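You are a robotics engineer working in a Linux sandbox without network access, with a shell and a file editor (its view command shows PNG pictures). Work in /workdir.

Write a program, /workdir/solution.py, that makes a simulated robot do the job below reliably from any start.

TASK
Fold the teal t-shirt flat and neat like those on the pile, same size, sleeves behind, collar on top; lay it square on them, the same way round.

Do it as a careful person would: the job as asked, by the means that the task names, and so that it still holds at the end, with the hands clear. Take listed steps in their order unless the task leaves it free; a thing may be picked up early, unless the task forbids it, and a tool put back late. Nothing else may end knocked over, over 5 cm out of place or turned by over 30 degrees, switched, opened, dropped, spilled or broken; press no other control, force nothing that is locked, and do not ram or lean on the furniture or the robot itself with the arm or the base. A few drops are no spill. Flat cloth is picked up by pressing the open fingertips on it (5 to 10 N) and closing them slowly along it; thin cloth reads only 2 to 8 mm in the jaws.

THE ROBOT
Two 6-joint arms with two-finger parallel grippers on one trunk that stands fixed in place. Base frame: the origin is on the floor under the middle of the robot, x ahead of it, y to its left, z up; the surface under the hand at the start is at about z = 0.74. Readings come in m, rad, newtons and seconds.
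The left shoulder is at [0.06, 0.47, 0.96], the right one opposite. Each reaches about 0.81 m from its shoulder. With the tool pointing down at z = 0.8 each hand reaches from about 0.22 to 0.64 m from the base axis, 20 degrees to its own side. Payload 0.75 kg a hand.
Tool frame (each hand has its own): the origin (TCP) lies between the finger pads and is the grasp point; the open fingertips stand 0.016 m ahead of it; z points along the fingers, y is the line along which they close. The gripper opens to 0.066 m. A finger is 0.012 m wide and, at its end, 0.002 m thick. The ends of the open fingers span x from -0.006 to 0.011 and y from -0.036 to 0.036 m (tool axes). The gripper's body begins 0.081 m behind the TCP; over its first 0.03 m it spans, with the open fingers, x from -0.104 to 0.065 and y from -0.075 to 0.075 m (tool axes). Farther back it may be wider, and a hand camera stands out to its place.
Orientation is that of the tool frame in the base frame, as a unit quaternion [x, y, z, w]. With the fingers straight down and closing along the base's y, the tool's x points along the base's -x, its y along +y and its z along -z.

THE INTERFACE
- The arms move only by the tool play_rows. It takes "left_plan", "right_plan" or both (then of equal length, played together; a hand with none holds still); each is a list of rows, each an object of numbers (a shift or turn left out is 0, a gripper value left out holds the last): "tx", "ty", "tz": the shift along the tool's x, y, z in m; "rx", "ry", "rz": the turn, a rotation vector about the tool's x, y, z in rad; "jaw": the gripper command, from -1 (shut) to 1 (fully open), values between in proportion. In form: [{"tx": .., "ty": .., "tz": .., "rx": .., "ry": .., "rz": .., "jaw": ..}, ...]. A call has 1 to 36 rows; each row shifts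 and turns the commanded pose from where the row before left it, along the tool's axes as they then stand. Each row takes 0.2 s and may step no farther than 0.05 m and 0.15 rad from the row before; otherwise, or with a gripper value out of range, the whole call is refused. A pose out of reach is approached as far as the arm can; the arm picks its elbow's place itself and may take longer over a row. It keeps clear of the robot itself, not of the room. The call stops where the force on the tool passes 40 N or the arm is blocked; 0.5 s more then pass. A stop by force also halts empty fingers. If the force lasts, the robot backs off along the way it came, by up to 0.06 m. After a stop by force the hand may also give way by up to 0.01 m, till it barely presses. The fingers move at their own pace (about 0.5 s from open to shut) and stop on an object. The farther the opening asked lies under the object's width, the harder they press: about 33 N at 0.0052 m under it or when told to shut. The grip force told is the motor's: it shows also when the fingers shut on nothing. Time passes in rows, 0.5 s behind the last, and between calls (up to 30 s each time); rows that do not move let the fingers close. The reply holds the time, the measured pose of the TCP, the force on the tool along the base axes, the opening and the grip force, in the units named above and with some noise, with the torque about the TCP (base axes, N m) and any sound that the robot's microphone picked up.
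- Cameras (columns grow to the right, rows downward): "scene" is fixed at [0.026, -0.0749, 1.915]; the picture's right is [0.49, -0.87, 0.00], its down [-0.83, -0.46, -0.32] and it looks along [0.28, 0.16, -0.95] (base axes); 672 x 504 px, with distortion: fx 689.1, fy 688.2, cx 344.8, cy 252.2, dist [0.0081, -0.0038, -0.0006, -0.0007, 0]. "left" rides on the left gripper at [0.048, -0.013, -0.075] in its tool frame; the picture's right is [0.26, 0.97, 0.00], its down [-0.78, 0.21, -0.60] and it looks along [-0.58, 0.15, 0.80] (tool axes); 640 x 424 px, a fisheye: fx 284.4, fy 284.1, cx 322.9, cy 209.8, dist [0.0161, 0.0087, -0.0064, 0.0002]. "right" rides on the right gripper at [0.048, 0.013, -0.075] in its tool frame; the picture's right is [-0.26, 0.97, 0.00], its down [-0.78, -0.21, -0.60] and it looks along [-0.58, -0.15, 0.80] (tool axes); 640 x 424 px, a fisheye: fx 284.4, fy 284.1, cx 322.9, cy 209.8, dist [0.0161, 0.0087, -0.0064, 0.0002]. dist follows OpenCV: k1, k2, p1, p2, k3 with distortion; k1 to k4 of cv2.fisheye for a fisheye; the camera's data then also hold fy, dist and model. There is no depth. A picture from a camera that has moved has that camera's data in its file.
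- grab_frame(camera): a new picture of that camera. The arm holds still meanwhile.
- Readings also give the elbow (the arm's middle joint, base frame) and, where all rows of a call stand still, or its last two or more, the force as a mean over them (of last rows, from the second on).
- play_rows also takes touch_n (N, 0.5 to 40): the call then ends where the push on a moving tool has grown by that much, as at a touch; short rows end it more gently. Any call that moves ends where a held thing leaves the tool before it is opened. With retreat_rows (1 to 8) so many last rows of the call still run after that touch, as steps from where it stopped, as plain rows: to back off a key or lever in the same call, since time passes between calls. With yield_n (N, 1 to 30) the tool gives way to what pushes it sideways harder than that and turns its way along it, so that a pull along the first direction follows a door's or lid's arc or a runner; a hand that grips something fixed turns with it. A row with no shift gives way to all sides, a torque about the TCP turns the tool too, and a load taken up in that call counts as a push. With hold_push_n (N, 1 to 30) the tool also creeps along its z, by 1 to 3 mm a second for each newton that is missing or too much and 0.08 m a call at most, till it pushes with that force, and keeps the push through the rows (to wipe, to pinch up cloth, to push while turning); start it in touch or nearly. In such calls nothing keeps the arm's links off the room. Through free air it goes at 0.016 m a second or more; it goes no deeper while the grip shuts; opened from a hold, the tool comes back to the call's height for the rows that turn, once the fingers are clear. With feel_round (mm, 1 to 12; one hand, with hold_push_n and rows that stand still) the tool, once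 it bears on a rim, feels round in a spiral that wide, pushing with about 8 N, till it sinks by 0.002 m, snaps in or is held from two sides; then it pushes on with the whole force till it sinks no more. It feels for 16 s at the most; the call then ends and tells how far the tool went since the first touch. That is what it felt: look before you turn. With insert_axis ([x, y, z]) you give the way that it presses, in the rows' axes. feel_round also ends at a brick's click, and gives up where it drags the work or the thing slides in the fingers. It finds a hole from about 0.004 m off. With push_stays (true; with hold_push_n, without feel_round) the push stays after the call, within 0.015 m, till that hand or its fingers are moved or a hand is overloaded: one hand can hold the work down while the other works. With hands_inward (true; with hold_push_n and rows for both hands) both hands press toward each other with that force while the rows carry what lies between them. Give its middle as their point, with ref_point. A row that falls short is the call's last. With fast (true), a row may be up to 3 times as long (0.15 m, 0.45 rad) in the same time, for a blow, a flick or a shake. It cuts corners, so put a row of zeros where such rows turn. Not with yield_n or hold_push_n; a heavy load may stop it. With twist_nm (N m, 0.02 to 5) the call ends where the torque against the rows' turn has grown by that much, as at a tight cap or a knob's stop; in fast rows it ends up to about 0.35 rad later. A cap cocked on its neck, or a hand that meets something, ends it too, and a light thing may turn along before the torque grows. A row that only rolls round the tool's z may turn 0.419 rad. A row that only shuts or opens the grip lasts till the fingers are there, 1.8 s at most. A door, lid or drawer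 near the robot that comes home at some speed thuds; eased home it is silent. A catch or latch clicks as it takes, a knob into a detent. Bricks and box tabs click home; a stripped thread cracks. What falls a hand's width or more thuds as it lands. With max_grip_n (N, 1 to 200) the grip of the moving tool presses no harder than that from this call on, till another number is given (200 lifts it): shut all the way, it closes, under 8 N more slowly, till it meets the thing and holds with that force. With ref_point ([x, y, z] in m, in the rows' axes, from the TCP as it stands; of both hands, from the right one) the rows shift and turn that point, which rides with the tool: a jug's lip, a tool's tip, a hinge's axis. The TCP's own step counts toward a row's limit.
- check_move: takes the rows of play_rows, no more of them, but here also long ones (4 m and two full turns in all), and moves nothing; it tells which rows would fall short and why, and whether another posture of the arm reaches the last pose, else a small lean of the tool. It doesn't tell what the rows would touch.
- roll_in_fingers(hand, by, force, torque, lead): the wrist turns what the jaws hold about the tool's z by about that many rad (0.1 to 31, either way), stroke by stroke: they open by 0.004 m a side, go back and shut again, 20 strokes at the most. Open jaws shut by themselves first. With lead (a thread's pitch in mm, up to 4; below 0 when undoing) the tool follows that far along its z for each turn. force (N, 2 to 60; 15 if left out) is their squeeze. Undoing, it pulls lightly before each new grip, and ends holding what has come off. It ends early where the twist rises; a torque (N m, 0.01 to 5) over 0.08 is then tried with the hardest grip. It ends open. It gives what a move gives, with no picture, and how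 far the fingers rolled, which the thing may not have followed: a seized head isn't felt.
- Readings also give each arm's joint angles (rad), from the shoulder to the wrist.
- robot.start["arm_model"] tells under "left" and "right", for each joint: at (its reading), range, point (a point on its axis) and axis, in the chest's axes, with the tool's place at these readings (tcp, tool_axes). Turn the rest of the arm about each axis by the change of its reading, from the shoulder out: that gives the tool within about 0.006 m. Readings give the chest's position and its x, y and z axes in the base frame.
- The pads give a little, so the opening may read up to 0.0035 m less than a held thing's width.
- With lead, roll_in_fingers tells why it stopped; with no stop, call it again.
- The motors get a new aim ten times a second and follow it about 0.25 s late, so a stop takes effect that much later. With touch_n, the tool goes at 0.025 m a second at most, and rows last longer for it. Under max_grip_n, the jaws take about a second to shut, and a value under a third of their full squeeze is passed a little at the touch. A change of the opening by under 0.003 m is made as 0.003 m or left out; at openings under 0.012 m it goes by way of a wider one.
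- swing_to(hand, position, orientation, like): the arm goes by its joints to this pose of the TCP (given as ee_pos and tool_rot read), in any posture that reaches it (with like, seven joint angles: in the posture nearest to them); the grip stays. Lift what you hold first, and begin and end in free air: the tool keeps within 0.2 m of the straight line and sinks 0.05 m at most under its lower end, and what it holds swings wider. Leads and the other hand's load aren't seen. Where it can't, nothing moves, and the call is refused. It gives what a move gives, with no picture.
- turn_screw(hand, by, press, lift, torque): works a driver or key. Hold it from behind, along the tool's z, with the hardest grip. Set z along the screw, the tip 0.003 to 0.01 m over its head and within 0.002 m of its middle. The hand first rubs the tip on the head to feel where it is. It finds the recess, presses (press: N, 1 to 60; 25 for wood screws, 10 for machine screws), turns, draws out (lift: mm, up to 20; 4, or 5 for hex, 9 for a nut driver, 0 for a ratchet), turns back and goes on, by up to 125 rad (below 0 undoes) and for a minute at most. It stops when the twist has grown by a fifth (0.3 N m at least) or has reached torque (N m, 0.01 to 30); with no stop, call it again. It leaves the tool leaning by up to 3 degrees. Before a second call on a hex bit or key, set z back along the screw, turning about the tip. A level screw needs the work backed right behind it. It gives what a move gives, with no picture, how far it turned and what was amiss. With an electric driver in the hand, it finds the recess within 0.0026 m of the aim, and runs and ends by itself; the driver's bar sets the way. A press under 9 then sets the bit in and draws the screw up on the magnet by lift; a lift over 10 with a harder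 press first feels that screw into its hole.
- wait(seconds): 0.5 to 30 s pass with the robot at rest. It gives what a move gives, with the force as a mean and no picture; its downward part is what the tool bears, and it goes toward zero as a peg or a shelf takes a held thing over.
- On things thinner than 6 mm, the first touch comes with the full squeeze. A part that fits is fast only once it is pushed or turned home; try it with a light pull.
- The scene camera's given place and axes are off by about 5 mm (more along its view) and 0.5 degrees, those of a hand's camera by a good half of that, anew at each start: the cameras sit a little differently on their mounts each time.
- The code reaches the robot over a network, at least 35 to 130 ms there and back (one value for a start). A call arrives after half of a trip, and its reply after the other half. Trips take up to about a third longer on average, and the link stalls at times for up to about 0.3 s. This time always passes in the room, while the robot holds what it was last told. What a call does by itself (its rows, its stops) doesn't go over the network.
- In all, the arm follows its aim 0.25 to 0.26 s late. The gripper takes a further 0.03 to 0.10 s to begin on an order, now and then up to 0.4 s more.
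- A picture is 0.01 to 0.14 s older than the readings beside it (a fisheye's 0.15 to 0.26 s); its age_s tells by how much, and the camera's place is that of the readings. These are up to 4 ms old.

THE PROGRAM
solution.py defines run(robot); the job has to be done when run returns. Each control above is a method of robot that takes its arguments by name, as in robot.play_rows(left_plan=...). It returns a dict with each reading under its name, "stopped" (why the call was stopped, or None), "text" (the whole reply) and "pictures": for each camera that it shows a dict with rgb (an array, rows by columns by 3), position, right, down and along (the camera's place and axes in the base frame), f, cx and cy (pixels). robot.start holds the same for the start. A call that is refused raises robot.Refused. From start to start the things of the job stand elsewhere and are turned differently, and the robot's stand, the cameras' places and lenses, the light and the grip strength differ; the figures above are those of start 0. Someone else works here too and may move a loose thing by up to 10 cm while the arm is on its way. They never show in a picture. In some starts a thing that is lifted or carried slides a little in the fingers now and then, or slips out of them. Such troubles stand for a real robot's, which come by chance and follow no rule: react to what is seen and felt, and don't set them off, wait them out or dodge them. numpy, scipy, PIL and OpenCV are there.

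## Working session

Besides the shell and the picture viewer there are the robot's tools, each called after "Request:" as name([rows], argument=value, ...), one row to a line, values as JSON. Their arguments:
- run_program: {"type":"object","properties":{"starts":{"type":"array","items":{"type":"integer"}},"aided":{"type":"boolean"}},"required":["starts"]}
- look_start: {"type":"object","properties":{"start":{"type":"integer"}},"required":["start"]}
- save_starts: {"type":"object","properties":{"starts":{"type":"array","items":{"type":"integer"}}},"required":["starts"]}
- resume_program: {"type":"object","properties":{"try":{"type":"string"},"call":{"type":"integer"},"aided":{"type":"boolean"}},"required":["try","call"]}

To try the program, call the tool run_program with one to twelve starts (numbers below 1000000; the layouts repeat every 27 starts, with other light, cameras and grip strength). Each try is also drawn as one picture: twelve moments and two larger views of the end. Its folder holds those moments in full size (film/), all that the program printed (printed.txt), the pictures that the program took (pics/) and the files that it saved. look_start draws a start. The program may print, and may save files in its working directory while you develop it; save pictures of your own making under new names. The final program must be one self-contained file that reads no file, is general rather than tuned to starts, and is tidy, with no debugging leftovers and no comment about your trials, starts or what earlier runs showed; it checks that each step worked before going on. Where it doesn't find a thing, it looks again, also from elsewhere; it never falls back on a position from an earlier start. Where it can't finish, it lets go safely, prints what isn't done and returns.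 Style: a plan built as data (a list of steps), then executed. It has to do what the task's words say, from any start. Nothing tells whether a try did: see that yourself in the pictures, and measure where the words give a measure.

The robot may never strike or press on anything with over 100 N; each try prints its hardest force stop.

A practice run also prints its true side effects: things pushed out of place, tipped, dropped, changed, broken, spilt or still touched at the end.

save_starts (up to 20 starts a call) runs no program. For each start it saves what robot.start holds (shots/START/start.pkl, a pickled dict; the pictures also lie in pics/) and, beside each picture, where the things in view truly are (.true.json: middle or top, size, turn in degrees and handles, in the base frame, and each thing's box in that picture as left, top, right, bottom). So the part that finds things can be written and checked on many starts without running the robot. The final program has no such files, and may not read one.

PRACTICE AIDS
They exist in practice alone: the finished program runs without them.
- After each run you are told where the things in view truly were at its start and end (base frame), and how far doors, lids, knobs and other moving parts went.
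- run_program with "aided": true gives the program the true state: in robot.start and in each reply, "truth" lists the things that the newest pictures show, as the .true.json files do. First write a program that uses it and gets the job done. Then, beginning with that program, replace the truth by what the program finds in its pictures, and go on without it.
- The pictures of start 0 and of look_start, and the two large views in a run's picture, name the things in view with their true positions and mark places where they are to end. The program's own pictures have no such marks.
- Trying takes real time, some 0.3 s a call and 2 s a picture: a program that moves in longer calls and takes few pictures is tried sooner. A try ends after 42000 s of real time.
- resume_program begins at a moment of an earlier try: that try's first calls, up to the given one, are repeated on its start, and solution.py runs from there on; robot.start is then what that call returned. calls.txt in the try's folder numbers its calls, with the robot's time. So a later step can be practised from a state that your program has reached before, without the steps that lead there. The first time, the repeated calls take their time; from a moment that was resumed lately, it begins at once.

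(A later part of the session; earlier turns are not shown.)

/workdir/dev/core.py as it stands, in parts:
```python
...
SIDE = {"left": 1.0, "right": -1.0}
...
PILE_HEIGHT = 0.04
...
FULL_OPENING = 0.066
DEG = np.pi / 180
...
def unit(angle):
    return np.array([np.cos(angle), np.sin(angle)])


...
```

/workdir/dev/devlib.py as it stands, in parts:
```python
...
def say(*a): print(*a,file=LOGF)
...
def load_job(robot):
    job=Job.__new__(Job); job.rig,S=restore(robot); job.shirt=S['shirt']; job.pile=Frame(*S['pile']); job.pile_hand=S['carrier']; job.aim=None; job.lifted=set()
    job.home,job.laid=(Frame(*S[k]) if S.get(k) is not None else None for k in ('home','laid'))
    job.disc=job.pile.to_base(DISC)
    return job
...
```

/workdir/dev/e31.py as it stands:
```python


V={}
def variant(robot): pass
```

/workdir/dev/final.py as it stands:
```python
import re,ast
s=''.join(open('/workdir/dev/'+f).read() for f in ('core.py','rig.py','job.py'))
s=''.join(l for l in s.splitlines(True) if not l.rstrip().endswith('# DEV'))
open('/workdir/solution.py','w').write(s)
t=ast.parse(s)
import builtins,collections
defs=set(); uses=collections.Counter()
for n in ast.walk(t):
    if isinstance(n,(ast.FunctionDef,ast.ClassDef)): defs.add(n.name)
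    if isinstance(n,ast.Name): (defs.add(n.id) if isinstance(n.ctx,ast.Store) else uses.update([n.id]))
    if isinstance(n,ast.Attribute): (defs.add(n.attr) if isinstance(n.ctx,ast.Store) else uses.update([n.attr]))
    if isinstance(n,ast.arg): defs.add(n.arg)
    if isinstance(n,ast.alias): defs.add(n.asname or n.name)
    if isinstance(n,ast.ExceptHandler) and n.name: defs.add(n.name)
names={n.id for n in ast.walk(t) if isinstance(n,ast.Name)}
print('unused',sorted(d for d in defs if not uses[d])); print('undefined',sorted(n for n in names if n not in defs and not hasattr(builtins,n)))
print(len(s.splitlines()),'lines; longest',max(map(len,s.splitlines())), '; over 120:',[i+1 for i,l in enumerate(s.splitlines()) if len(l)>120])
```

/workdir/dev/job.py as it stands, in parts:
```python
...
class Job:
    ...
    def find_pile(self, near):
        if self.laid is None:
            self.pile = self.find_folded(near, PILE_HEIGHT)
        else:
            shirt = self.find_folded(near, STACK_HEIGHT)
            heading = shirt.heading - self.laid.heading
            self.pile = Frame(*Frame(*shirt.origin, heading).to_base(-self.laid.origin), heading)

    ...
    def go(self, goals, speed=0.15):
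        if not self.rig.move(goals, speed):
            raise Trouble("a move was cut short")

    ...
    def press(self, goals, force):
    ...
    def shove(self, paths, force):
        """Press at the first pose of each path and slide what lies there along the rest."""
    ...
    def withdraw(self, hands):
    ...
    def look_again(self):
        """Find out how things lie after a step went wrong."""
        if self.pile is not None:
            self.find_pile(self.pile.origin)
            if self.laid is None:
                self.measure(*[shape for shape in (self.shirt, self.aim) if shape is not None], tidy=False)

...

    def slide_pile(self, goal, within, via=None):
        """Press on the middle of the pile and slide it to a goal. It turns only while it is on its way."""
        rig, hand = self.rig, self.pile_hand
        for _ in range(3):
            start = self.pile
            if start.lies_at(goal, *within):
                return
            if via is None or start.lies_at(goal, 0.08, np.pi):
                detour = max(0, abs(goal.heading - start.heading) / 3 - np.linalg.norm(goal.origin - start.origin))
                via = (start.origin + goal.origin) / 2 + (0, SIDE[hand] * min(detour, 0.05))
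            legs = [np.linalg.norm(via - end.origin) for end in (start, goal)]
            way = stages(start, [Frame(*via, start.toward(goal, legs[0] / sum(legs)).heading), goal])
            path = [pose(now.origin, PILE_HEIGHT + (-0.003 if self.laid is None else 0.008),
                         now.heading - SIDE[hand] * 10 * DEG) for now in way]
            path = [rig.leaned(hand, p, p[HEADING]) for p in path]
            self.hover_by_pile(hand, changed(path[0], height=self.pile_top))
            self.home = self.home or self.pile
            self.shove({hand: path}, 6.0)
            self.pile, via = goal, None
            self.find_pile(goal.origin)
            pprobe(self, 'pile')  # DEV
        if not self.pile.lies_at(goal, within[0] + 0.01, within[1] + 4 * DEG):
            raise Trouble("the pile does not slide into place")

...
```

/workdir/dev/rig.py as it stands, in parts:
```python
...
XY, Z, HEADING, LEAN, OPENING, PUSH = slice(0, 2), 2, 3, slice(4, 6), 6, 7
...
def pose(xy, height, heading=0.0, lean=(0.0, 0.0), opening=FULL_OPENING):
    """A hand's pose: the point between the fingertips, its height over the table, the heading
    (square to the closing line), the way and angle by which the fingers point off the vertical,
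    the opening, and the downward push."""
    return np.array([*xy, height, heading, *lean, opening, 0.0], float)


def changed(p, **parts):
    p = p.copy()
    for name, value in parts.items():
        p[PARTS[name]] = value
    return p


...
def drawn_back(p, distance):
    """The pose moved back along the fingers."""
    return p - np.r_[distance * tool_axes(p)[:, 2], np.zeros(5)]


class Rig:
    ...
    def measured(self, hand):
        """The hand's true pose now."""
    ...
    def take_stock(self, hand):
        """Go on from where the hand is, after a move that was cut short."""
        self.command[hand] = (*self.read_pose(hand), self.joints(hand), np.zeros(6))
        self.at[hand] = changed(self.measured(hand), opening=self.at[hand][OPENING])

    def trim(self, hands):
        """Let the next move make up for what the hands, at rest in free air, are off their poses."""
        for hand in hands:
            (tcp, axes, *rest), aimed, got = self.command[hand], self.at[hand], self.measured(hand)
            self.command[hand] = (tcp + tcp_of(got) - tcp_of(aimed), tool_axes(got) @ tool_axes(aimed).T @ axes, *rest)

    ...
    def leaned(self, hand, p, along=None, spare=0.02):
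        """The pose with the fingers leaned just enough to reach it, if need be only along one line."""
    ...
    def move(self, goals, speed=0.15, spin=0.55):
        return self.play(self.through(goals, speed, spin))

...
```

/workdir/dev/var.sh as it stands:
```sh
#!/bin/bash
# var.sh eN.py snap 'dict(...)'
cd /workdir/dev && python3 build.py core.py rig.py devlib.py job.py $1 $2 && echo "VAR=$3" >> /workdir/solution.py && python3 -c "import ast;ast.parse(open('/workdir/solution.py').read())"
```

View /workdir/pics/m.png

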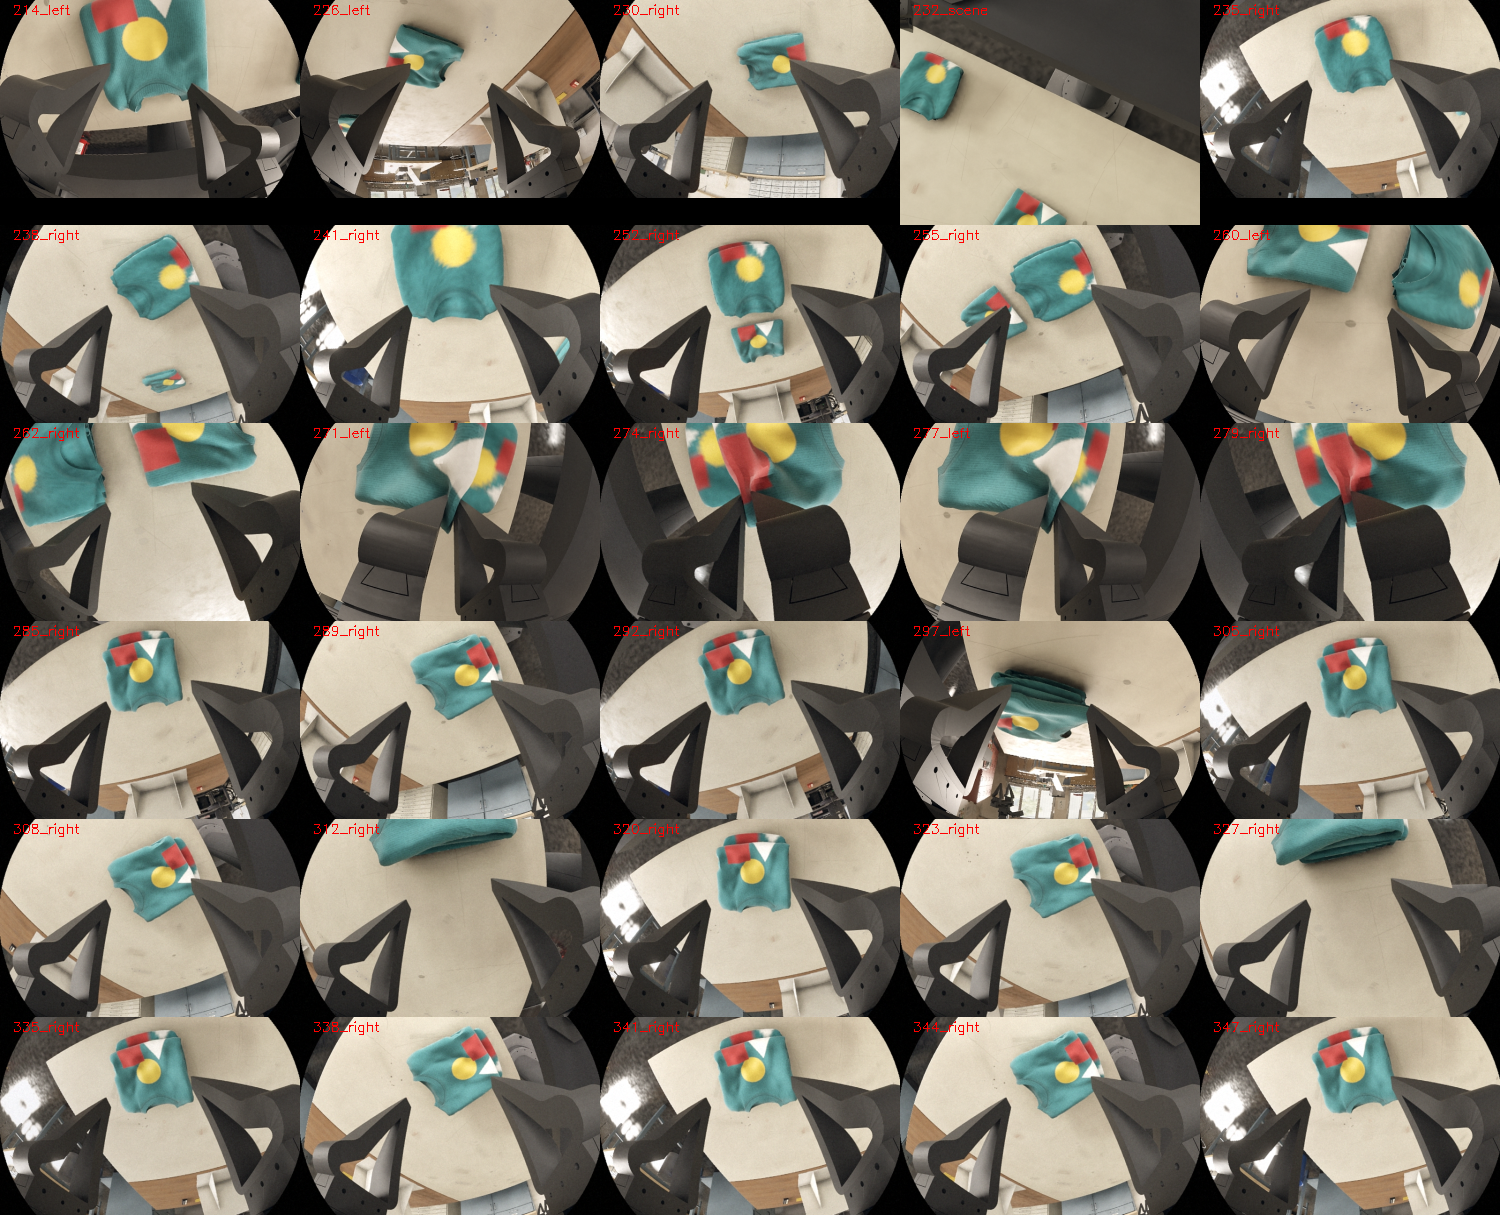

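```bash
cd /workdir/dev; ls ../runs/070_start1007/snap*; cat > e40.py <<'E'


V={}
def run(robot):
    job=load_job(robot); V.update(VAR); rig=job.rig; hand='right'
    say('START',robot.start['stopped'],robot.start['text'][:200].replace('\n',' | '))
    rig.at[hand]=changed(rig.at[hand],opening=FULL_OPENING); rig.take_stock(hand)
    job.withdraw([hand]); job.find_pile(job.pile.origin)
    pile=job.pile
    for rep in range(VAR['n']):
        for name,(dz,force,lean,opening,dh) in VAR['variants'].items():
            p=pose(pile.origin,PILE_HEIGHT+dz,pile.heading+(10+dh)*DEG,unit(pile.heading+(10+dh)*DEG)*lean*DEG,opening)
            rig.move({hand:drawn_back(p,0.045)}); rig.trim([hand])
            F=[]
            try:
                job.press({hand:p},force); F.append(rig.reading['right_contact_force'][2]); h=rig.measured(hand)[Z]
                for k in range(4):
                    job.go({hand:changed(rig.at[hand],xy=rig.at[hand][XY]+(0,0.002*(1 if k in (0,3) else -1)))},0.01); F.append(rig.reading['right_contact_force'][2])
                r=robot.wait(seconds=0.6)
                print(name,'ok h=%.1f'%(h*1000),F,'mean',r['right_contact_force'][2])
            except Trouble as e:
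                print(name,'STOP',F)
            rig.move({hand:changed(rig.at[hand],push=0,height=PILE_HEIGHT+0.02)})
E
./var.sh e40.py ../runs/070_start1007/snap_turn_round.pkl "dict(n=5,variants=dict(base=(-0.003,6,0,0.066,0),f4=(-0.003,4,0,0.066,0),lean=(-0.003,6,20,0.066,0),narrow=(-0.003,6,0,0.05,0),turned=(-0.003,6,0,0.066,45)))"
```

```text
../runs/070_start1007/snap_check_stack.pkl
../runs/070_start1007/snap_check_stackEnd.pkl
../runs/070_start1007/snap_fetch_pile.pkl
../runs/070_start1007/snap_fold_in_half.pkl
../runs/070_start1007/snap_fold_sideFalse.pkl
../runs/070_start1007/snap_fold_sideTrue.pkl
../runs/070_start1007/snap_lay_on_pile.pkl
../runs/070_start1007/snap_make_room.pkl
../runs/070_start1007/snap_return_pile.pkl
../runs/070_start1007/snap_survey.pkl
../runs/070_start1007/snap_turn_round.pkl
```

Request:
resume_program(try="069_start1007", call=251, aided=true)

```text
start 1007: the program ran to its end; ended at 646 s after 270 calls; force stops 5, the hardest at 40 N; side effects: none; picture: runs/071_start1007/film.png
truly, at the start (base frame, m): teal t-shirt middle [0.388, 0.059, 0.742], its own corners (two of the hem, then the upper outer ends) [[0.201, -0.069, 0.742], [0.211, 0.2, 0.745], [0.483, 0.265, 0.743], [0.468, -0.153, 0.743]], the middle of its top edge [0.548, 0.053, 0.742], 100% lying open; folded teal t-shirt middle [0.386, -0.332, 0.77], turned -106.0 degrees; folded teal t-shirt middle [0.381, -0.347, 0.75], turned -109.0 degrees
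truly, at the end (base frame, m): teal t-shirt middle [0.593, 0.011, 0.754], its own corners (two of the hem, then the upper outer ends) [[0.664, 0.049, 0.758], [0.652, -0.001, 0.753], [0.583, 0.001, 0.745], [0.611, -0.011, 0.764]], the middle of its top edge [0.675, 0.025, 0.745], 27% lying open; folded teal t-shirt middle [0.405, -0.375, 0.77], turned -104.0 degrees; folded teal t-shirt middle [0.39, -0.391, 0.75], turned -107.0 degrees
base ok h=33.8 [9.4, 8.8, 12.8, 7.3, 8.9] mean 7.1
f4 ok h=33.5 [11.7, 8.4, 5.3, 4.3, 13.8] mean 4.9
lean ok h=34.3 [7.1, 5.7, 4.9, 5.4, 3.8] mean 4.7
narrow ok h=32.6 [4.6, 15.0, 18.5, 5.4, 8.9] mean 4.6
turned ok h=33.6 [4.4, 15.5, 7.8, 3.3, 6.4] mean 6.9
base ok h=32.6 [14.4, 15.8, 16.4, 10.4, 6.4] mean 7.3
f4 STOP [22.3, 17.4]
lean ok h=35.5 [6.0, 5.0, 2.1, 3.6, 4.1] mean 3.2
narrow ok h=33.2 [9.9, 10.0, 11.4, 15.1, 8.6] mean 9.4
turned ok h=33.3 [12.1, 12.0, 10.8, 9.5, 10.8] mean 7.9
base ok h=34.0 [2.6, 9.6, 11.3, 13.2, 1.6] mean 3.1
f4 ok h=33.9 [5.1, 4.6, 4.0, 5.1, 5.6] mean 5.4
lean ok h=35.8 [4.6, 4.3, 3.0, 1.9, 2.4] mean 1.7
narrow STOP []
turned ok h=33.9 [21.1, 14.0, 10.0, 13.8, 11.5] mean 7.2
base ok h=32.9 [16.7, 6.2, 6.7, 11.2, 7.3] mean 8.2
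f4 ok h=32.3 [10.2, 7.0, 11.4, 11.3, 9.0] mean 10.3
lean ok h=34.8 [6.8, 3.7, 4.9, 3.8, 7.4] mean 6.3
narrow ok h=34.4 [7.2, 9.3, 6.6, 7.5, 7.5] mean 3.6
turned ok h=32.5 [8.7, 12.1, 9.6, 5.7, 9.9] mean 10.2
base STOP []
f4 ok h=36.3 [10.9, 3.8, 8.6, 1.8, 2.2] mean 6.0
lean ok h=33.7 [7.8, 6.3, 6.6, 4.2, 5.1] mean 5.1
narrow ok h=35.3 [13.6, 4.2, 5.7, 9.1, 4.8] mean 13.0
turned ok h=33.3 [18.0, 11.4, 5.0, 1.4, 3.7] mean 3.9
```

```bash
cd /workdir/dev; ./var.sh e40.py ../runs/070_start1007/snap_turn_round.pkl "dict(n=8,variants=dict(lean12=(-0.004,6,12,0.066,0),lean20=(-0.005,6,20,0.066,0),back15=(-0.004,6,-15,0.066,0),lean30=(-0.005,6,30,0.066,0),base=(-0.003,6,0,0.066,0)))"; tail -1 ../solution.py
```

```text
VAR=dict(n=8,variants=dict(lean12=(-0.004,6,12,0.066,0),lean20=(-0.005,6,20,0.066,0),back15=(-0.004,6,-15,0.066,0),lean30=(-0.005,6,30,0.066,0),base=(-0.003,6,0,0.066,0)))
```

Request:
resume_program(try="069_start1007", call=251, aided=true)

```text
start 1007: the program ran to its end; ended at 822 s after 444 calls; force stops 2, the hardest at 40 N; side effects: club pile was pushed out of place; picture: runs/072_start1007/film.png
truly, at the start (base frame, m): teal t-shirt middle [0.388, 0.059, 0.742], its own corners (two of the hem, then the upper outer ends) [[0.201, -0.069, 0.742], [0.211, 0.2, 0.745], [0.483, 0.265, 0.743], [0.468, -0.153, 0.743]], the middle of its top edge [0.548, 0.053, 0.742], 100% lying open; folded teal t-shirt middle [0.386, -0.332, 0.77], turned -106.0 degrees; folded teal t-shirt middle [0.381, -0.347, 0.75], turned -109.0 degrees
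truly, at the end (base frame, m): teal t-shirt middle [0.593, 0.011, 0.754], its own corners (two of the hem, then the upper outer ends) [[0.664, 0.049, 0.758], [0.652, -0.001, 0.753], [0.583, 0.001, 0.745], [0.611, -0.011, 0.764]], the middle of its top edge [0.675, 0.025, 0.745], 27% lying open; folded teal t-shirt middle [0.402, -0.389, 0.77], turned -98.0 degrees; folded teal t-shirt middle [0.383, -0.404, 0.75], turned -101.0 degrees
lean12 ok h=34.3 [7.7, 8.1, 6.5, 6.3, 5.9] mean 5.7
lean20 ok h=33.5 [8.6, 7.7, 8.4, 5.7, 4.0] mean 4.6
back15 ok h=32.5 [11.5, 10.2, 10.3, 9.1, 10.3] mean 9.4
lean30 ok h=33.8 [5.7, 5.2, 3.7, 4.6, 5.3] mean 4.9
base ok h=32.8 [12.2, 11.6, 12.4, 7.4, 11.2] mean 2.5
lean12 ok h=33.9 [8.9, 7.6, 5.6, 5.4, 6.7] mean 6.9
lean20 ok h=34.1 [6.6, 7.2, 5.4, 4.6, 4.6] mean 5.3
back15 ok h=32.1 [10.8, 11.0, 10.8, 9.2, 9.9] mean 8.9
lean30 ok h=33.5 [7.6, 7.8, 4.5, 4.5, 6.8] mean 7.6
base ok h=33.2 [10.0, 11.1, 10.8, 9.4, 11.7] mean 9.1
lean12 ok h=33.3 [10.5, 9.3, 10.7, 7.8, 8.0] mean 8.9
lean20 ok h=32.0 [12.4, 10.5, 10.5, 8.2, 9.1] mean 8.3
back15 ok h=32.5 [9.8, 10.8, 11.1, 9.7, 10.8] mean 9.8
lean30 ok h=32.9 [8.3, 9.8, 8.2, 5.5, 8.1] mean 8.4
base ok h=34.3 [6.9, 7.2, 8.4, 10.7, 4.2] mean 8.1
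lean12 ok h=34.5 [7.3, 5.7, 5.8, 4.8, 5.0] mean 4.4
lean20 ok h=32.9 [9.1, 7.3, 7.5, 6.9, 5.4] mean 6.3
back15 ok h=32.5 [8.5, 9.7, 9.4, 7.9, 9.6] mean 8.3
lean30 ok h=33.0 [11.1, 10.3, 6.8, 5.1, 8.9] mean 8.0
base ok h=33.9 [11.6, 8.7, 3.4, 7.9, 5.3] mean 9.0
lean12 ok h=32.9 [10.8, 11.0, 9.0, 7.8, 8.8] mean 10.1
lean20 ok h=32.0 [12.7, 12.3, 11.8, 7.8, 8.9] mean 7.6
back15 ok h=33.7 [7.4, 9.4, 9.3, 8.1, 9.0] mean 8.6
lean30 ok h=32.1 [10.4, 10.6, 9.9, 8.4, 9.4] mean 9.2
base ok h=33.9 [6.7, 10.3, 9.4, 8.0, 5.2] mean 8.6
lean12 ok h=33.0 [12.1, 10.3, 10.7, 8.8, 10.1] mean 9.3
lean20 ok h=35.0 [7.2, 5.6, 5.1, 4.7, 5.3] mean 5.3
back15 ok h=32.1 [10.9, 11.7, 9.2, 8.9, 9.1] mean 8.8
lean30 ok h=32.5 [14.2, 12.3, 7.1, 8.0, 6.3] mean 6.8
base STOP [7.8]
lean12 ok h=34.4 [6.5, 5.4, 4.1, 4.9, 4.4] mean 4.7
lean20 ok h=31.9 [15.9, 14.7, 13.2, 11.1, 12.5] mean 11.4
back15 ok h=33.2 [8.4, 8.2, 8.0, 8.3, 8.4] mean 7.8
lean30 ok h=32.0 [13.2, 15.9, 13.6, 8.4, 8.8] mean 8.1
base ok h=33.5 [9.0, 4.2, 14.6, 4.9, 8.2] mean 5.4
lean12 ok h=34.4 [7.2, 7.3, 7.4, 6.1, 7.1] mean 6.6
lean20 ok h=32.0 [11.9, 13.0, 13.7, 8.9, 8.8] mean 8.6
back15 ok h=33.3 [8.9, 7.9, 6.9, 7.9, 7.5] mean 8.2
lean30 ok h=34.2 [6.8, 5.6, 5.2, 4.2, 3.7] mean 4.1
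base ok h=33.5 [9.6, 9.0, 4.8, 5.1, 6.6] mean 5.5
```

```bash
cd /workdir; cp solution_069.py solution.py; d=$(ls -d runs/07[2-9]_start1007 | tail -1); echo $d; sort -s -k1,1 $d/printed.txt
```

```text
runs/072_start1007
back15 ok h=32.5 [11.5, 10.2, 10.3, 9.1, 10.3] mean 9.4
back15 ok h=32.1 [10.8, 11.0, 10.8, 9.2, 9.9] mean 8.9
back15 ok h=32.5 [9.8, 10.8, 11.1, 9.7, 10.8] mean 9.8
back15 ok h=32.5 [8.5, 9.7, 9.4, 7.9, 9.6] mean 8.3
back15 ok h=33.7 [7.4, 9.4, 9.3, 8.1, 9.0] mean 8.6
back15 ok h=32.1 [10.9, 11.7, 9.2, 8.9, 9.1] mean 8.8
back15 ok h=33.2 [8.4, 8.2, 8.0, 8.3, 8.4] mean 7.8
back15 ok h=33.3 [8.9, 7.9, 6.9, 7.9, 7.5] mean 8.2
base ok h=32.8 [12.2, 11.6, 12.4, 7.4, 11.2] mean 2.5
base ok h=33.2 [10.0, 11.1, 10.8, 9.4, 11.7] mean 9.1
base ok h=34.3 [6.9, 7.2, 8.4, 10.7, 4.2] mean 8.1
base ok h=33.9 [11.6, 8.7, 3.4, 7.9, 5.3] mean 9.0
base ok h=33.9 [6.7, 10.3, 9.4, 8.0, 5.2] mean 8.6
base STOP [7.8]
base ok h=33.5 [9.0, 4.2, 14.6, 4.9, 8.2] mean 5.4
base ok h=33.5 [9.6, 9.0, 4.8, 5.1, 6.6] mean 5.5
lean12 ok h=34.3 [7.7, 8.1, 6.5, 6.3, 5.9] mean 5.7
lean12 ok h=33.9 [8.9, 7.6, 5.6, 5.4, 6.7] mean 6.9
lean12 ok h=33.3 [10.5, 9.3, 10.7, 7.8, 8.0] mean 8.9
lean12 ok h=34.5 [7.3, 5.7, 5.8, 4.8, 5.0] mean 4.4
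lean12 ok h=32.9 [10.8, 11.0, 9.0, 7.8, 8.8] mean 10.1
lean12 ok h=33.0 [12.1, 10.3, 10.7, 8.8, 10.1] mean 9.3
lean12 ok h=34.4 [6.5, 5.4, 4.1, 4.9, 4.4] mean 4.7
lean12 ok h=34.4 [7.2, 7.3, 7.4, 6.1, 7.1] mean 6.6
lean20 ok h=33.5 [8.6, 7.7, 8.4, 5.7, 4.0] mean 4.6
lean20 ok h=34.1 [6.6, 7.2, 5.4, 4.6, 4.6] mean 5.3
lean20 ok h=32.0 [12.4, 10.5, 10.5, 8.2, 9.1] mean 8.3
lean20 ok h=32.9 [9.1, 7.3, 7.5, 6.9, 5.4] mean 6.3
lean20 ok h=32.0 [12.7, 12.3, 11.8, 7.8, 8.9] mean 7.6
lean20 ok h=35.0 [7.2, 5.6, 5.1, 4.7, 5.3] mean 5.3
lean20 ok h=31.9 [15.9, 14.7, 13.2, 11.1, 12.5] mean 11.4
lean20 ok h=32.0 [11.9, 13.0, 13.7, 8.9, 8.8] mean 8.6
lean30 ok h=33.8 [5.7, 5.2, 3.7, 4.6, 5.3] mean 4.9
lean30 ok h=33.5 [7.6, 7.8, 4.5, 4.5, 6.8] mean 7.6
lean30 ok h=32.9 [8.3, 9.8, 8.2, 5.5, 8.1] mean 8.4
lean30 ok h=33.0 [11.1, 10.3, 6.8, 5.1, 8.9] mean 8.0
lean30 ok h=32.1 [10.4, 10.6, 9.9, 8.4, 9.4] mean 9.2
lean30 ok h=32.5 [14.2, 12.3, 7.1, 8.0, 6.3] mean 6.8
lean30 ok h=32.0 [13.2, 15.9, 13.6, 8.4, 8.8] mean 8.1
lean30 ok h=34.2 [6.8, 5.6, 5.2, 4.2, 3.7] mean 4.1
```

```bash
cd /workdir/dev; cp job.py job_v15.py; python3 - <<'E'
p='/workdir/dev/job.py'
s=open(p).read()
def rep(a,b):
    global s
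    assert s.count(a)==1,(s.count(a),a)
    s=s.replace(a,b)
rep('''    def slide_pile(self, goal, within, via=None):
        """Press on the middle of the pile and slide it to a goal. It turns only while it is on its way."""
''','''    def got_to(self, hand, frames, path):
        """Of the frames that go with the poses of a hand's path, the one that the hand has got to."""
        return frames[np.argmin([np.linalg.norm(p[XY] - self.rig.at[hand][XY]) for p in path])]

    def slide_pile(self, goal, within, via=None):
        """Press on the middle of the pile and slide it to a goal. It turns only while it is on its way.
        The fingers lean, which keeps their push steady."""
''')
rep('''            path = [pose(now.origin, PILE_HEIGHT + (-0.003 if self.laid is None else 0.008),
                         now.heading - SIDE[hand] * 10 * DEG) for now in way]
            path = [rig.leaned(hand, p, p[HEADING]) for p in path]
''','''            path = [pose(now.origin, PILE_HEIGHT + (-0.004 if self.laid is None else 0.008),
                         now.heading - SIDE[hand] * 10 * DEG) for now in way]
            path = [rig.leaned(hand, changed(p, lean=unit(p[HEADING]) * 14 * DEG), p[HEADING]) for p in path]
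''')
open(p,'w').write(s)
E
grep -n -A8 "self.shove({hand: path}, 6.0)" job.py; grep -n -A22 "def push_pile" job.py
```

```text
317:            self.shove({hand: path}, 6.0)
318-            self.pile, via = goal, None
319-            self.find_pile(goal.origin)
320-            pprobe(self, 'pile')  # DEV
321-        if not self.pile.lies_at(goal, within[0] + 0.01, within[1] + 4 * DEG):
322-            raise Trouble("the pile does not slide into place")
323-
324-    def behind(self, hand, frame, gap=0.0, aside=0.0):
325-        """A hand's pose with its fingertips low at the side of the pile, to push it outward."""
350:    def push_pile(self, hand, frames):
351-        """Push the pile through these frames by its lowest shirt, off centre as a bend needs, and find it again."""
352-        rig, start, end = self.rig, frames[0], frames[-1]
353-        aside = -0.003 * (end.heading - start.heading) / np.linalg.norm(end.origin - start.origin)
354-        path = [self.behind(hand, start, 0.028, aside)] + [self.behind(hand, frame, 0.0, aside) for frame in frames]
355-        path = [rig.leaned(hand, p, p[HEADING], 0.01) for p in path]
356-        self.go({OTHER[hand]: rig.parked(OTHER[hand])})
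357-        self.hover_by_pile(hand, rig.leaned(hand, changed(path[0], height=0.02), path[0][HEADING], 0.05))
358-        tag('push')  # DEV
359-        self.go({hand: drawn_back(path[0], 0.014)}, 0.08)
360-        self.go({hand: path[:2]}, 0.02)
361-        self.go({hand: path[2:] + [changed(path[-1], xy=path[-1][XY] - 0.04 * path[-1][LEAN], height=0.02)]}, 0.06)
362-        self.withdraw([hand])
363-        self.pile = end
364-        say('pushed', hand, show(frames[0]), show(frames[len(frames) // 2]), show(self.pile))  # DEV
365-        self.find_pile(end.origin)
366-        pprobe(self, 'pile')  # DEV
367-
368-    # ---- the steps
369-
370-    def survey(self):
371-        """Find the open shirt, calibrate the arms and cameras on it, and find the pile."""
372-        rig = self.rig
```

```bash
cd /workdir/dev; python3 - <<'E'
p='/workdir/dev/job.py'
s=open(p).read()
def rep(a,b):
    global s
    assert s.count(a)==1,(s.count(a),a)
    s=s.replace(a,b)
rep('''            self.shove({hand: path}, 6.0)
            self.pile, via = goal, None
            self.find_pile(goal.origin)
''','''            try:
                self.shove({hand: path}, 6.0)
            finally:
                self.pile, via = self.got_to(hand, way, path), None
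            self.find_pile(self.pile.origin)
''')
rep('''        self.go({hand: path[2:] + [changed(path[-1], xy=path[-1][XY] - 0.04 * path[-1][LEAN], height=0.02)]}, 0.06)
        self.withdraw([hand])
        self.pile = end
''','''        eased = changed(path[-1], xy=path[-1][XY] - 0.04 * path[-1][LEAN], height=0.02)
        try:
            self.go({hand: path[2:] + [eased]}, 0.06)
        finally:
            self.pile = self.got_to(hand, frames, path[1:])
        self.withdraw([hand])
''')
rep('''        self.find_pile(end.origin)
        pprobe''','''        self.find_pile(self.pile.origin)
        pprobe''')
open(p,'w').write(s)
E
python3 final.py; diff ../solution_069.py ../solution.py; python3 build.py core.py rig.py devlib.py job.py e31.py
```

```text
unused ['_', '__init__', 'run']
undefined []
1273 lines; longest 120 ; over 120: []
882a883,886
>     def got_to(self, hand, frames, path):
>         """Of the frames that go with the poses of a hand's path, the one that the hand has got to."""
>         return frames[np.argmin([np.linalg.norm(p[XY] - self.rig.at[hand][XY]) for p in path])]
> 
884c888,889
<         """Press on the middle of the pile and slide it to a goal. It turns only while it is on its way."""
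---
>         """Press on the middle of the pile and slide it to a goal. It turns only while it is on its way.
>         The fingers lean, which keeps their push steady."""
895c900
<             path = [pose(now.origin, PILE_HEIGHT + (-0.003 if self.laid is None else 0.008),
---
>             path = [pose(now.origin, PILE_HEIGHT + (-0.004 if self.laid is None else 0.008),
897c902
<             path = [rig.leaned(hand, p, p[HEADING]) for p in path]
---
>             path = [rig.leaned(hand, changed(p, lean=unit(p[HEADING]) * 14 * DEG), p[HEADING]) for p in path]
900,902c905,909
<             self.shove({hand: path}, 6.0)
<             self.pile, via = goal, None
<             self.find_pile(goal.origin)
---
>             try:
>                 self.shove({hand: path}, 6.0)
>             finally:
>                 self.pile, via = self.got_to(hand, way, path), None
>             self.find_pile(self.pile.origin)
942c949,953
<         self.go({hand: path[2:] + [changed(path[-1], xy=path[-1][XY] - 0.04 * path[-1][LEAN], height=0.02)]}, 0.06)
---
>         eased = changed(path[-1], xy=path[-1][XY] - 0.04 * path[-1][LEAN], height=0.02)
>         try:
>             self.go({hand: path[2:] + [eased]}, 0.06)
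>         finally:
>             self.pile = self.got_to(hand, frames, path[1:])
944,945c955
<         self.pile = end
<         self.find_pile(end.origin)
---
>         self.find_pile(self.pile.origin)
```

Request:
run_program(starts=[326,332,334,339,341,347], aided=true)

```text
start 326: the program ran to its end; ended at 506 s after 342 calls; force stops 0; side effects: none; picture: runs/073_start326/film.png
truly, at the start (base frame, m): teal t-shirt middle [0.466, 0.088, 0.742], its own corners (two of the hem, then the upper outer ends) [[0.323, -0.087, 0.742], [0.257, 0.174, 0.745], [0.5, 0.312, 0.743], [0.603, -0.093, 0.743]], the middle of its top edge [0.622, 0.127, 0.742], 100% lying open; folded teal t-shirt middle [0.537, -0.288, 0.77], turned -111.0 degrees; folded teal t-shirt middle [0.53, -0.3, 0.75], turned -113.0 degrees
truly, at the end (base frame, m): teal t-shirt middle [0.506, -0.303, 0.793], its own corners (two of the hem, then the upper outer ends) [[0.577, -0.285, 0.79], [0.569, -0.356, 0.796], [0.567, -0.306, 0.785], [0.522, -0.318, 0.791]], the middle of its top edge [0.59, -0.323, 0.786], 29% lying open; folded teal t-shirt middle [0.509, -0.302, 0.77], turned -103.0 degrees; folded teal t-shirt middle [0.505, -0.313, 0.75], turned -102.0 degrees
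The shirt lies folded on the pile.

start 332: the program ran to its end; ended at 502 s after 349 calls; force stops 0; side effects: none; picture: runs/073_start332/film.png
truly, at the start (base frame, m): teal t-shirt middle [0.388, 0.059, 0.742], its own corners (two of the hem, then the upper outer ends) [[0.201, -0.069, 0.742], [0.211, 0.2, 0.745], [0.483, 0.265, 0.743], [0.468, -0.153, 0.743]], the middle of its top edge [0.548, 0.053, 0.742], 100% lying open; folded teal t-shirt middle [0.387, -0.332, 0.77], turned -106.0 degrees; folded teal t-shirt middle [0.381, -0.347, 0.75], turned -109.0 degrees
truly, at the end (base frame, m): teal t-shirt middle [0.387, -0.343, 0.794], its own corners (two of the hem, then the upper outer ends) [[0.46, -0.33, 0.792], [0.449, -0.394, 0.801], [0.407, -0.344, 0.785], [0.43, -0.369, 0.798]], the middle of its top edge [0.474, -0.358, 0.789], 29% lying open; folded teal t-shirt middle [0.392, -0.34, 0.77], turned -104.0 degrees; folded teal t-shirt middle [0.387, -0.352, 0.75], turned -104.0 degrees
The shirt lies folded on the pile.

start 334: the program ran to its end; ended at 508 s after 339 calls; force stops 0; side effects: none; picture: runs/073_start334/film.png
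truly, at the start (base frame, m): teal t-shirt middle [0.436, -0.061, 0.742], its own corners (two of the hem, then the upper outer ends) [[0.22, -0.129, 0.742], [0.308, 0.125, 0.745], [0.587, 0.108, 0.743], [0.451, -0.288, 0.743]], the middle of its top edge [0.588, -0.114, 0.742], 100% lying open; folded teal t-shirt middle [0.412, -0.413, 0.77], turned -101.0 degrees; folded teal t-shirt middle [0.406, -0.428, 0.75], turned -104.0 degrees
truly, at the end (base frame, m): teal t-shirt middle [0.408, -0.424, 0.793], its own corners (two of the hem, then the upper outer ends) [[0.469, -0.413, 0.794], [0.467, -0.455, 0.791], [0.462, -0.432, 0.786], [0.446, -0.464, 0.801]], the middle of its top edge [0.493, -0.432, 0.782], 29% lying open; folded teal t-shirt middle [0.414, -0.422, 0.77], turned -101.0 degrees; folded teal t-shirt middle [0.409, -0.434, 0.75], turned -100.0 degrees
The shirt lies folded on the pile.

start 339: the program ran to its end; ended at 493 s after 342 calls; force stops 0; side effects: none; picture: runs/073_start339/film.png
truly, at the start (base frame, m): teal t-shirt middle [0.522, 0.103, 0.742], its own corners (two of the hem, then the upper outer ends) [[0.31, 0.025, 0.742], [0.386, 0.284, 0.745], [0.666, 0.278, 0.743], [0.547, -0.123, 0.743]], the middle of its top edge [0.677, 0.057, 0.742], 100% lying open; folded teal t-shirt middle [0.449, -0.253, 0.77], turned -98.0 degrees; folded teal t-shirt middle [0.444, -0.268, 0.75], turned -101.0 degrees
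truly, at the end (base frame, m): teal t-shirt middle [0.438, -0.263, 0.793], its own corners (two of the hem, then the upper outer ends) [[0.532, -0.236, 0.79], [0.519, -0.291, 0.792], [0.465, -0.265, 0.785], [0.457, -0.279, 0.792]], the middle of its top edge [0.513, -0.269, 0.791], 30% lying open; folded teal t-shirt middle [0.449, -0.26, 0.77], turned -93.0 degrees; folded teal t-shirt middle [0.445, -0.266, 0.75], turned -94.0 degrees
The shirt lies folded on the pile.

start 341: the program ran to its end; ended at 528 s after 359 calls; force stops 0; side effects: none; picture: runs/073_start341/film.png
truly, at the start (base frame, m): teal t-shirt middle [0.403, 0.013, 0.742], its own corners (two of the hem, then the upper outer ends) [[0.243, -0.148, 0.742], [0.202, 0.118, 0.745], [0.457, 0.234, 0.743], [0.522, -0.18, 0.743]], the middle of its top edge [0.561, 0.038, 0.742], 100% lying open; folded teal t-shirt middle [0.451, -0.363, 0.77], turned -101.0 degrees; folded teal t-shirt middle [0.446, -0.378, 0.75], turned -103.0 degrees
truly, at the end (base frame, m): teal t-shirt middle [0.436, -0.369, 0.792], its own corners (two of the hem, then the upper outer ends) [[0.504, -0.359, 0.794], [0.496, -0.396, 0.794], [0.484, -0.345, 0.792], [0.473, -0.407, 0.8]], the middle of its top edge [0.52, -0.375, 0.783], 27% lying open; folded teal t-shirt middle [0.442, -0.368, 0.77], turned -97.0 degrees; folded teal t-shirt middle [0.443, -0.378, 0.75], turned -98.0 degrees
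The shirt lies folded on the pile.

start 347: the program ran to its end; ended at 530 s after 357 calls; force stops 0; side effects: none; picture: runs/073_start347/film.png
truly, at the start (base frame, m): teal t-shirt middle [0.415, -0.08, 0.742], its own corners (two of the hem, then the upper outer ends) [[0.23, -0.212, 0.742], [0.235, 0.057, 0.745], [0.506, 0.128, 0.743], [0.499, -0.291, 0.743]], the middle of its top edge [0.575, -0.083, 0.742], 100% lying open; folded teal t-shirt middle [0.351, -0.44, 0.77], turned -73.0 degrees; folded teal t-shirt middle [0.351, -0.444, 0.75], turned -75.0 degrees
truly, at the end (base frame, m): teal t-shirt middle [0.349, -0.452, 0.793], its own corners (two of the hem, then the upper outer ends) [[0.403, -0.396, 0.791], [0.417, -0.461, 0.793], [0.397, -0.442, 0.785], [0.385, -0.469, 0.801]], the middle of its top edge [0.431, -0.425, 0.782], 28% lying open; folded teal t-shirt middle [0.353, -0.448, 0.77], turned -72.0 degrees; folded teal t-shirt middle [0.352, -0.446, 0.75], turned -72.0 degrees
The shirt lies folded on the pile.
```

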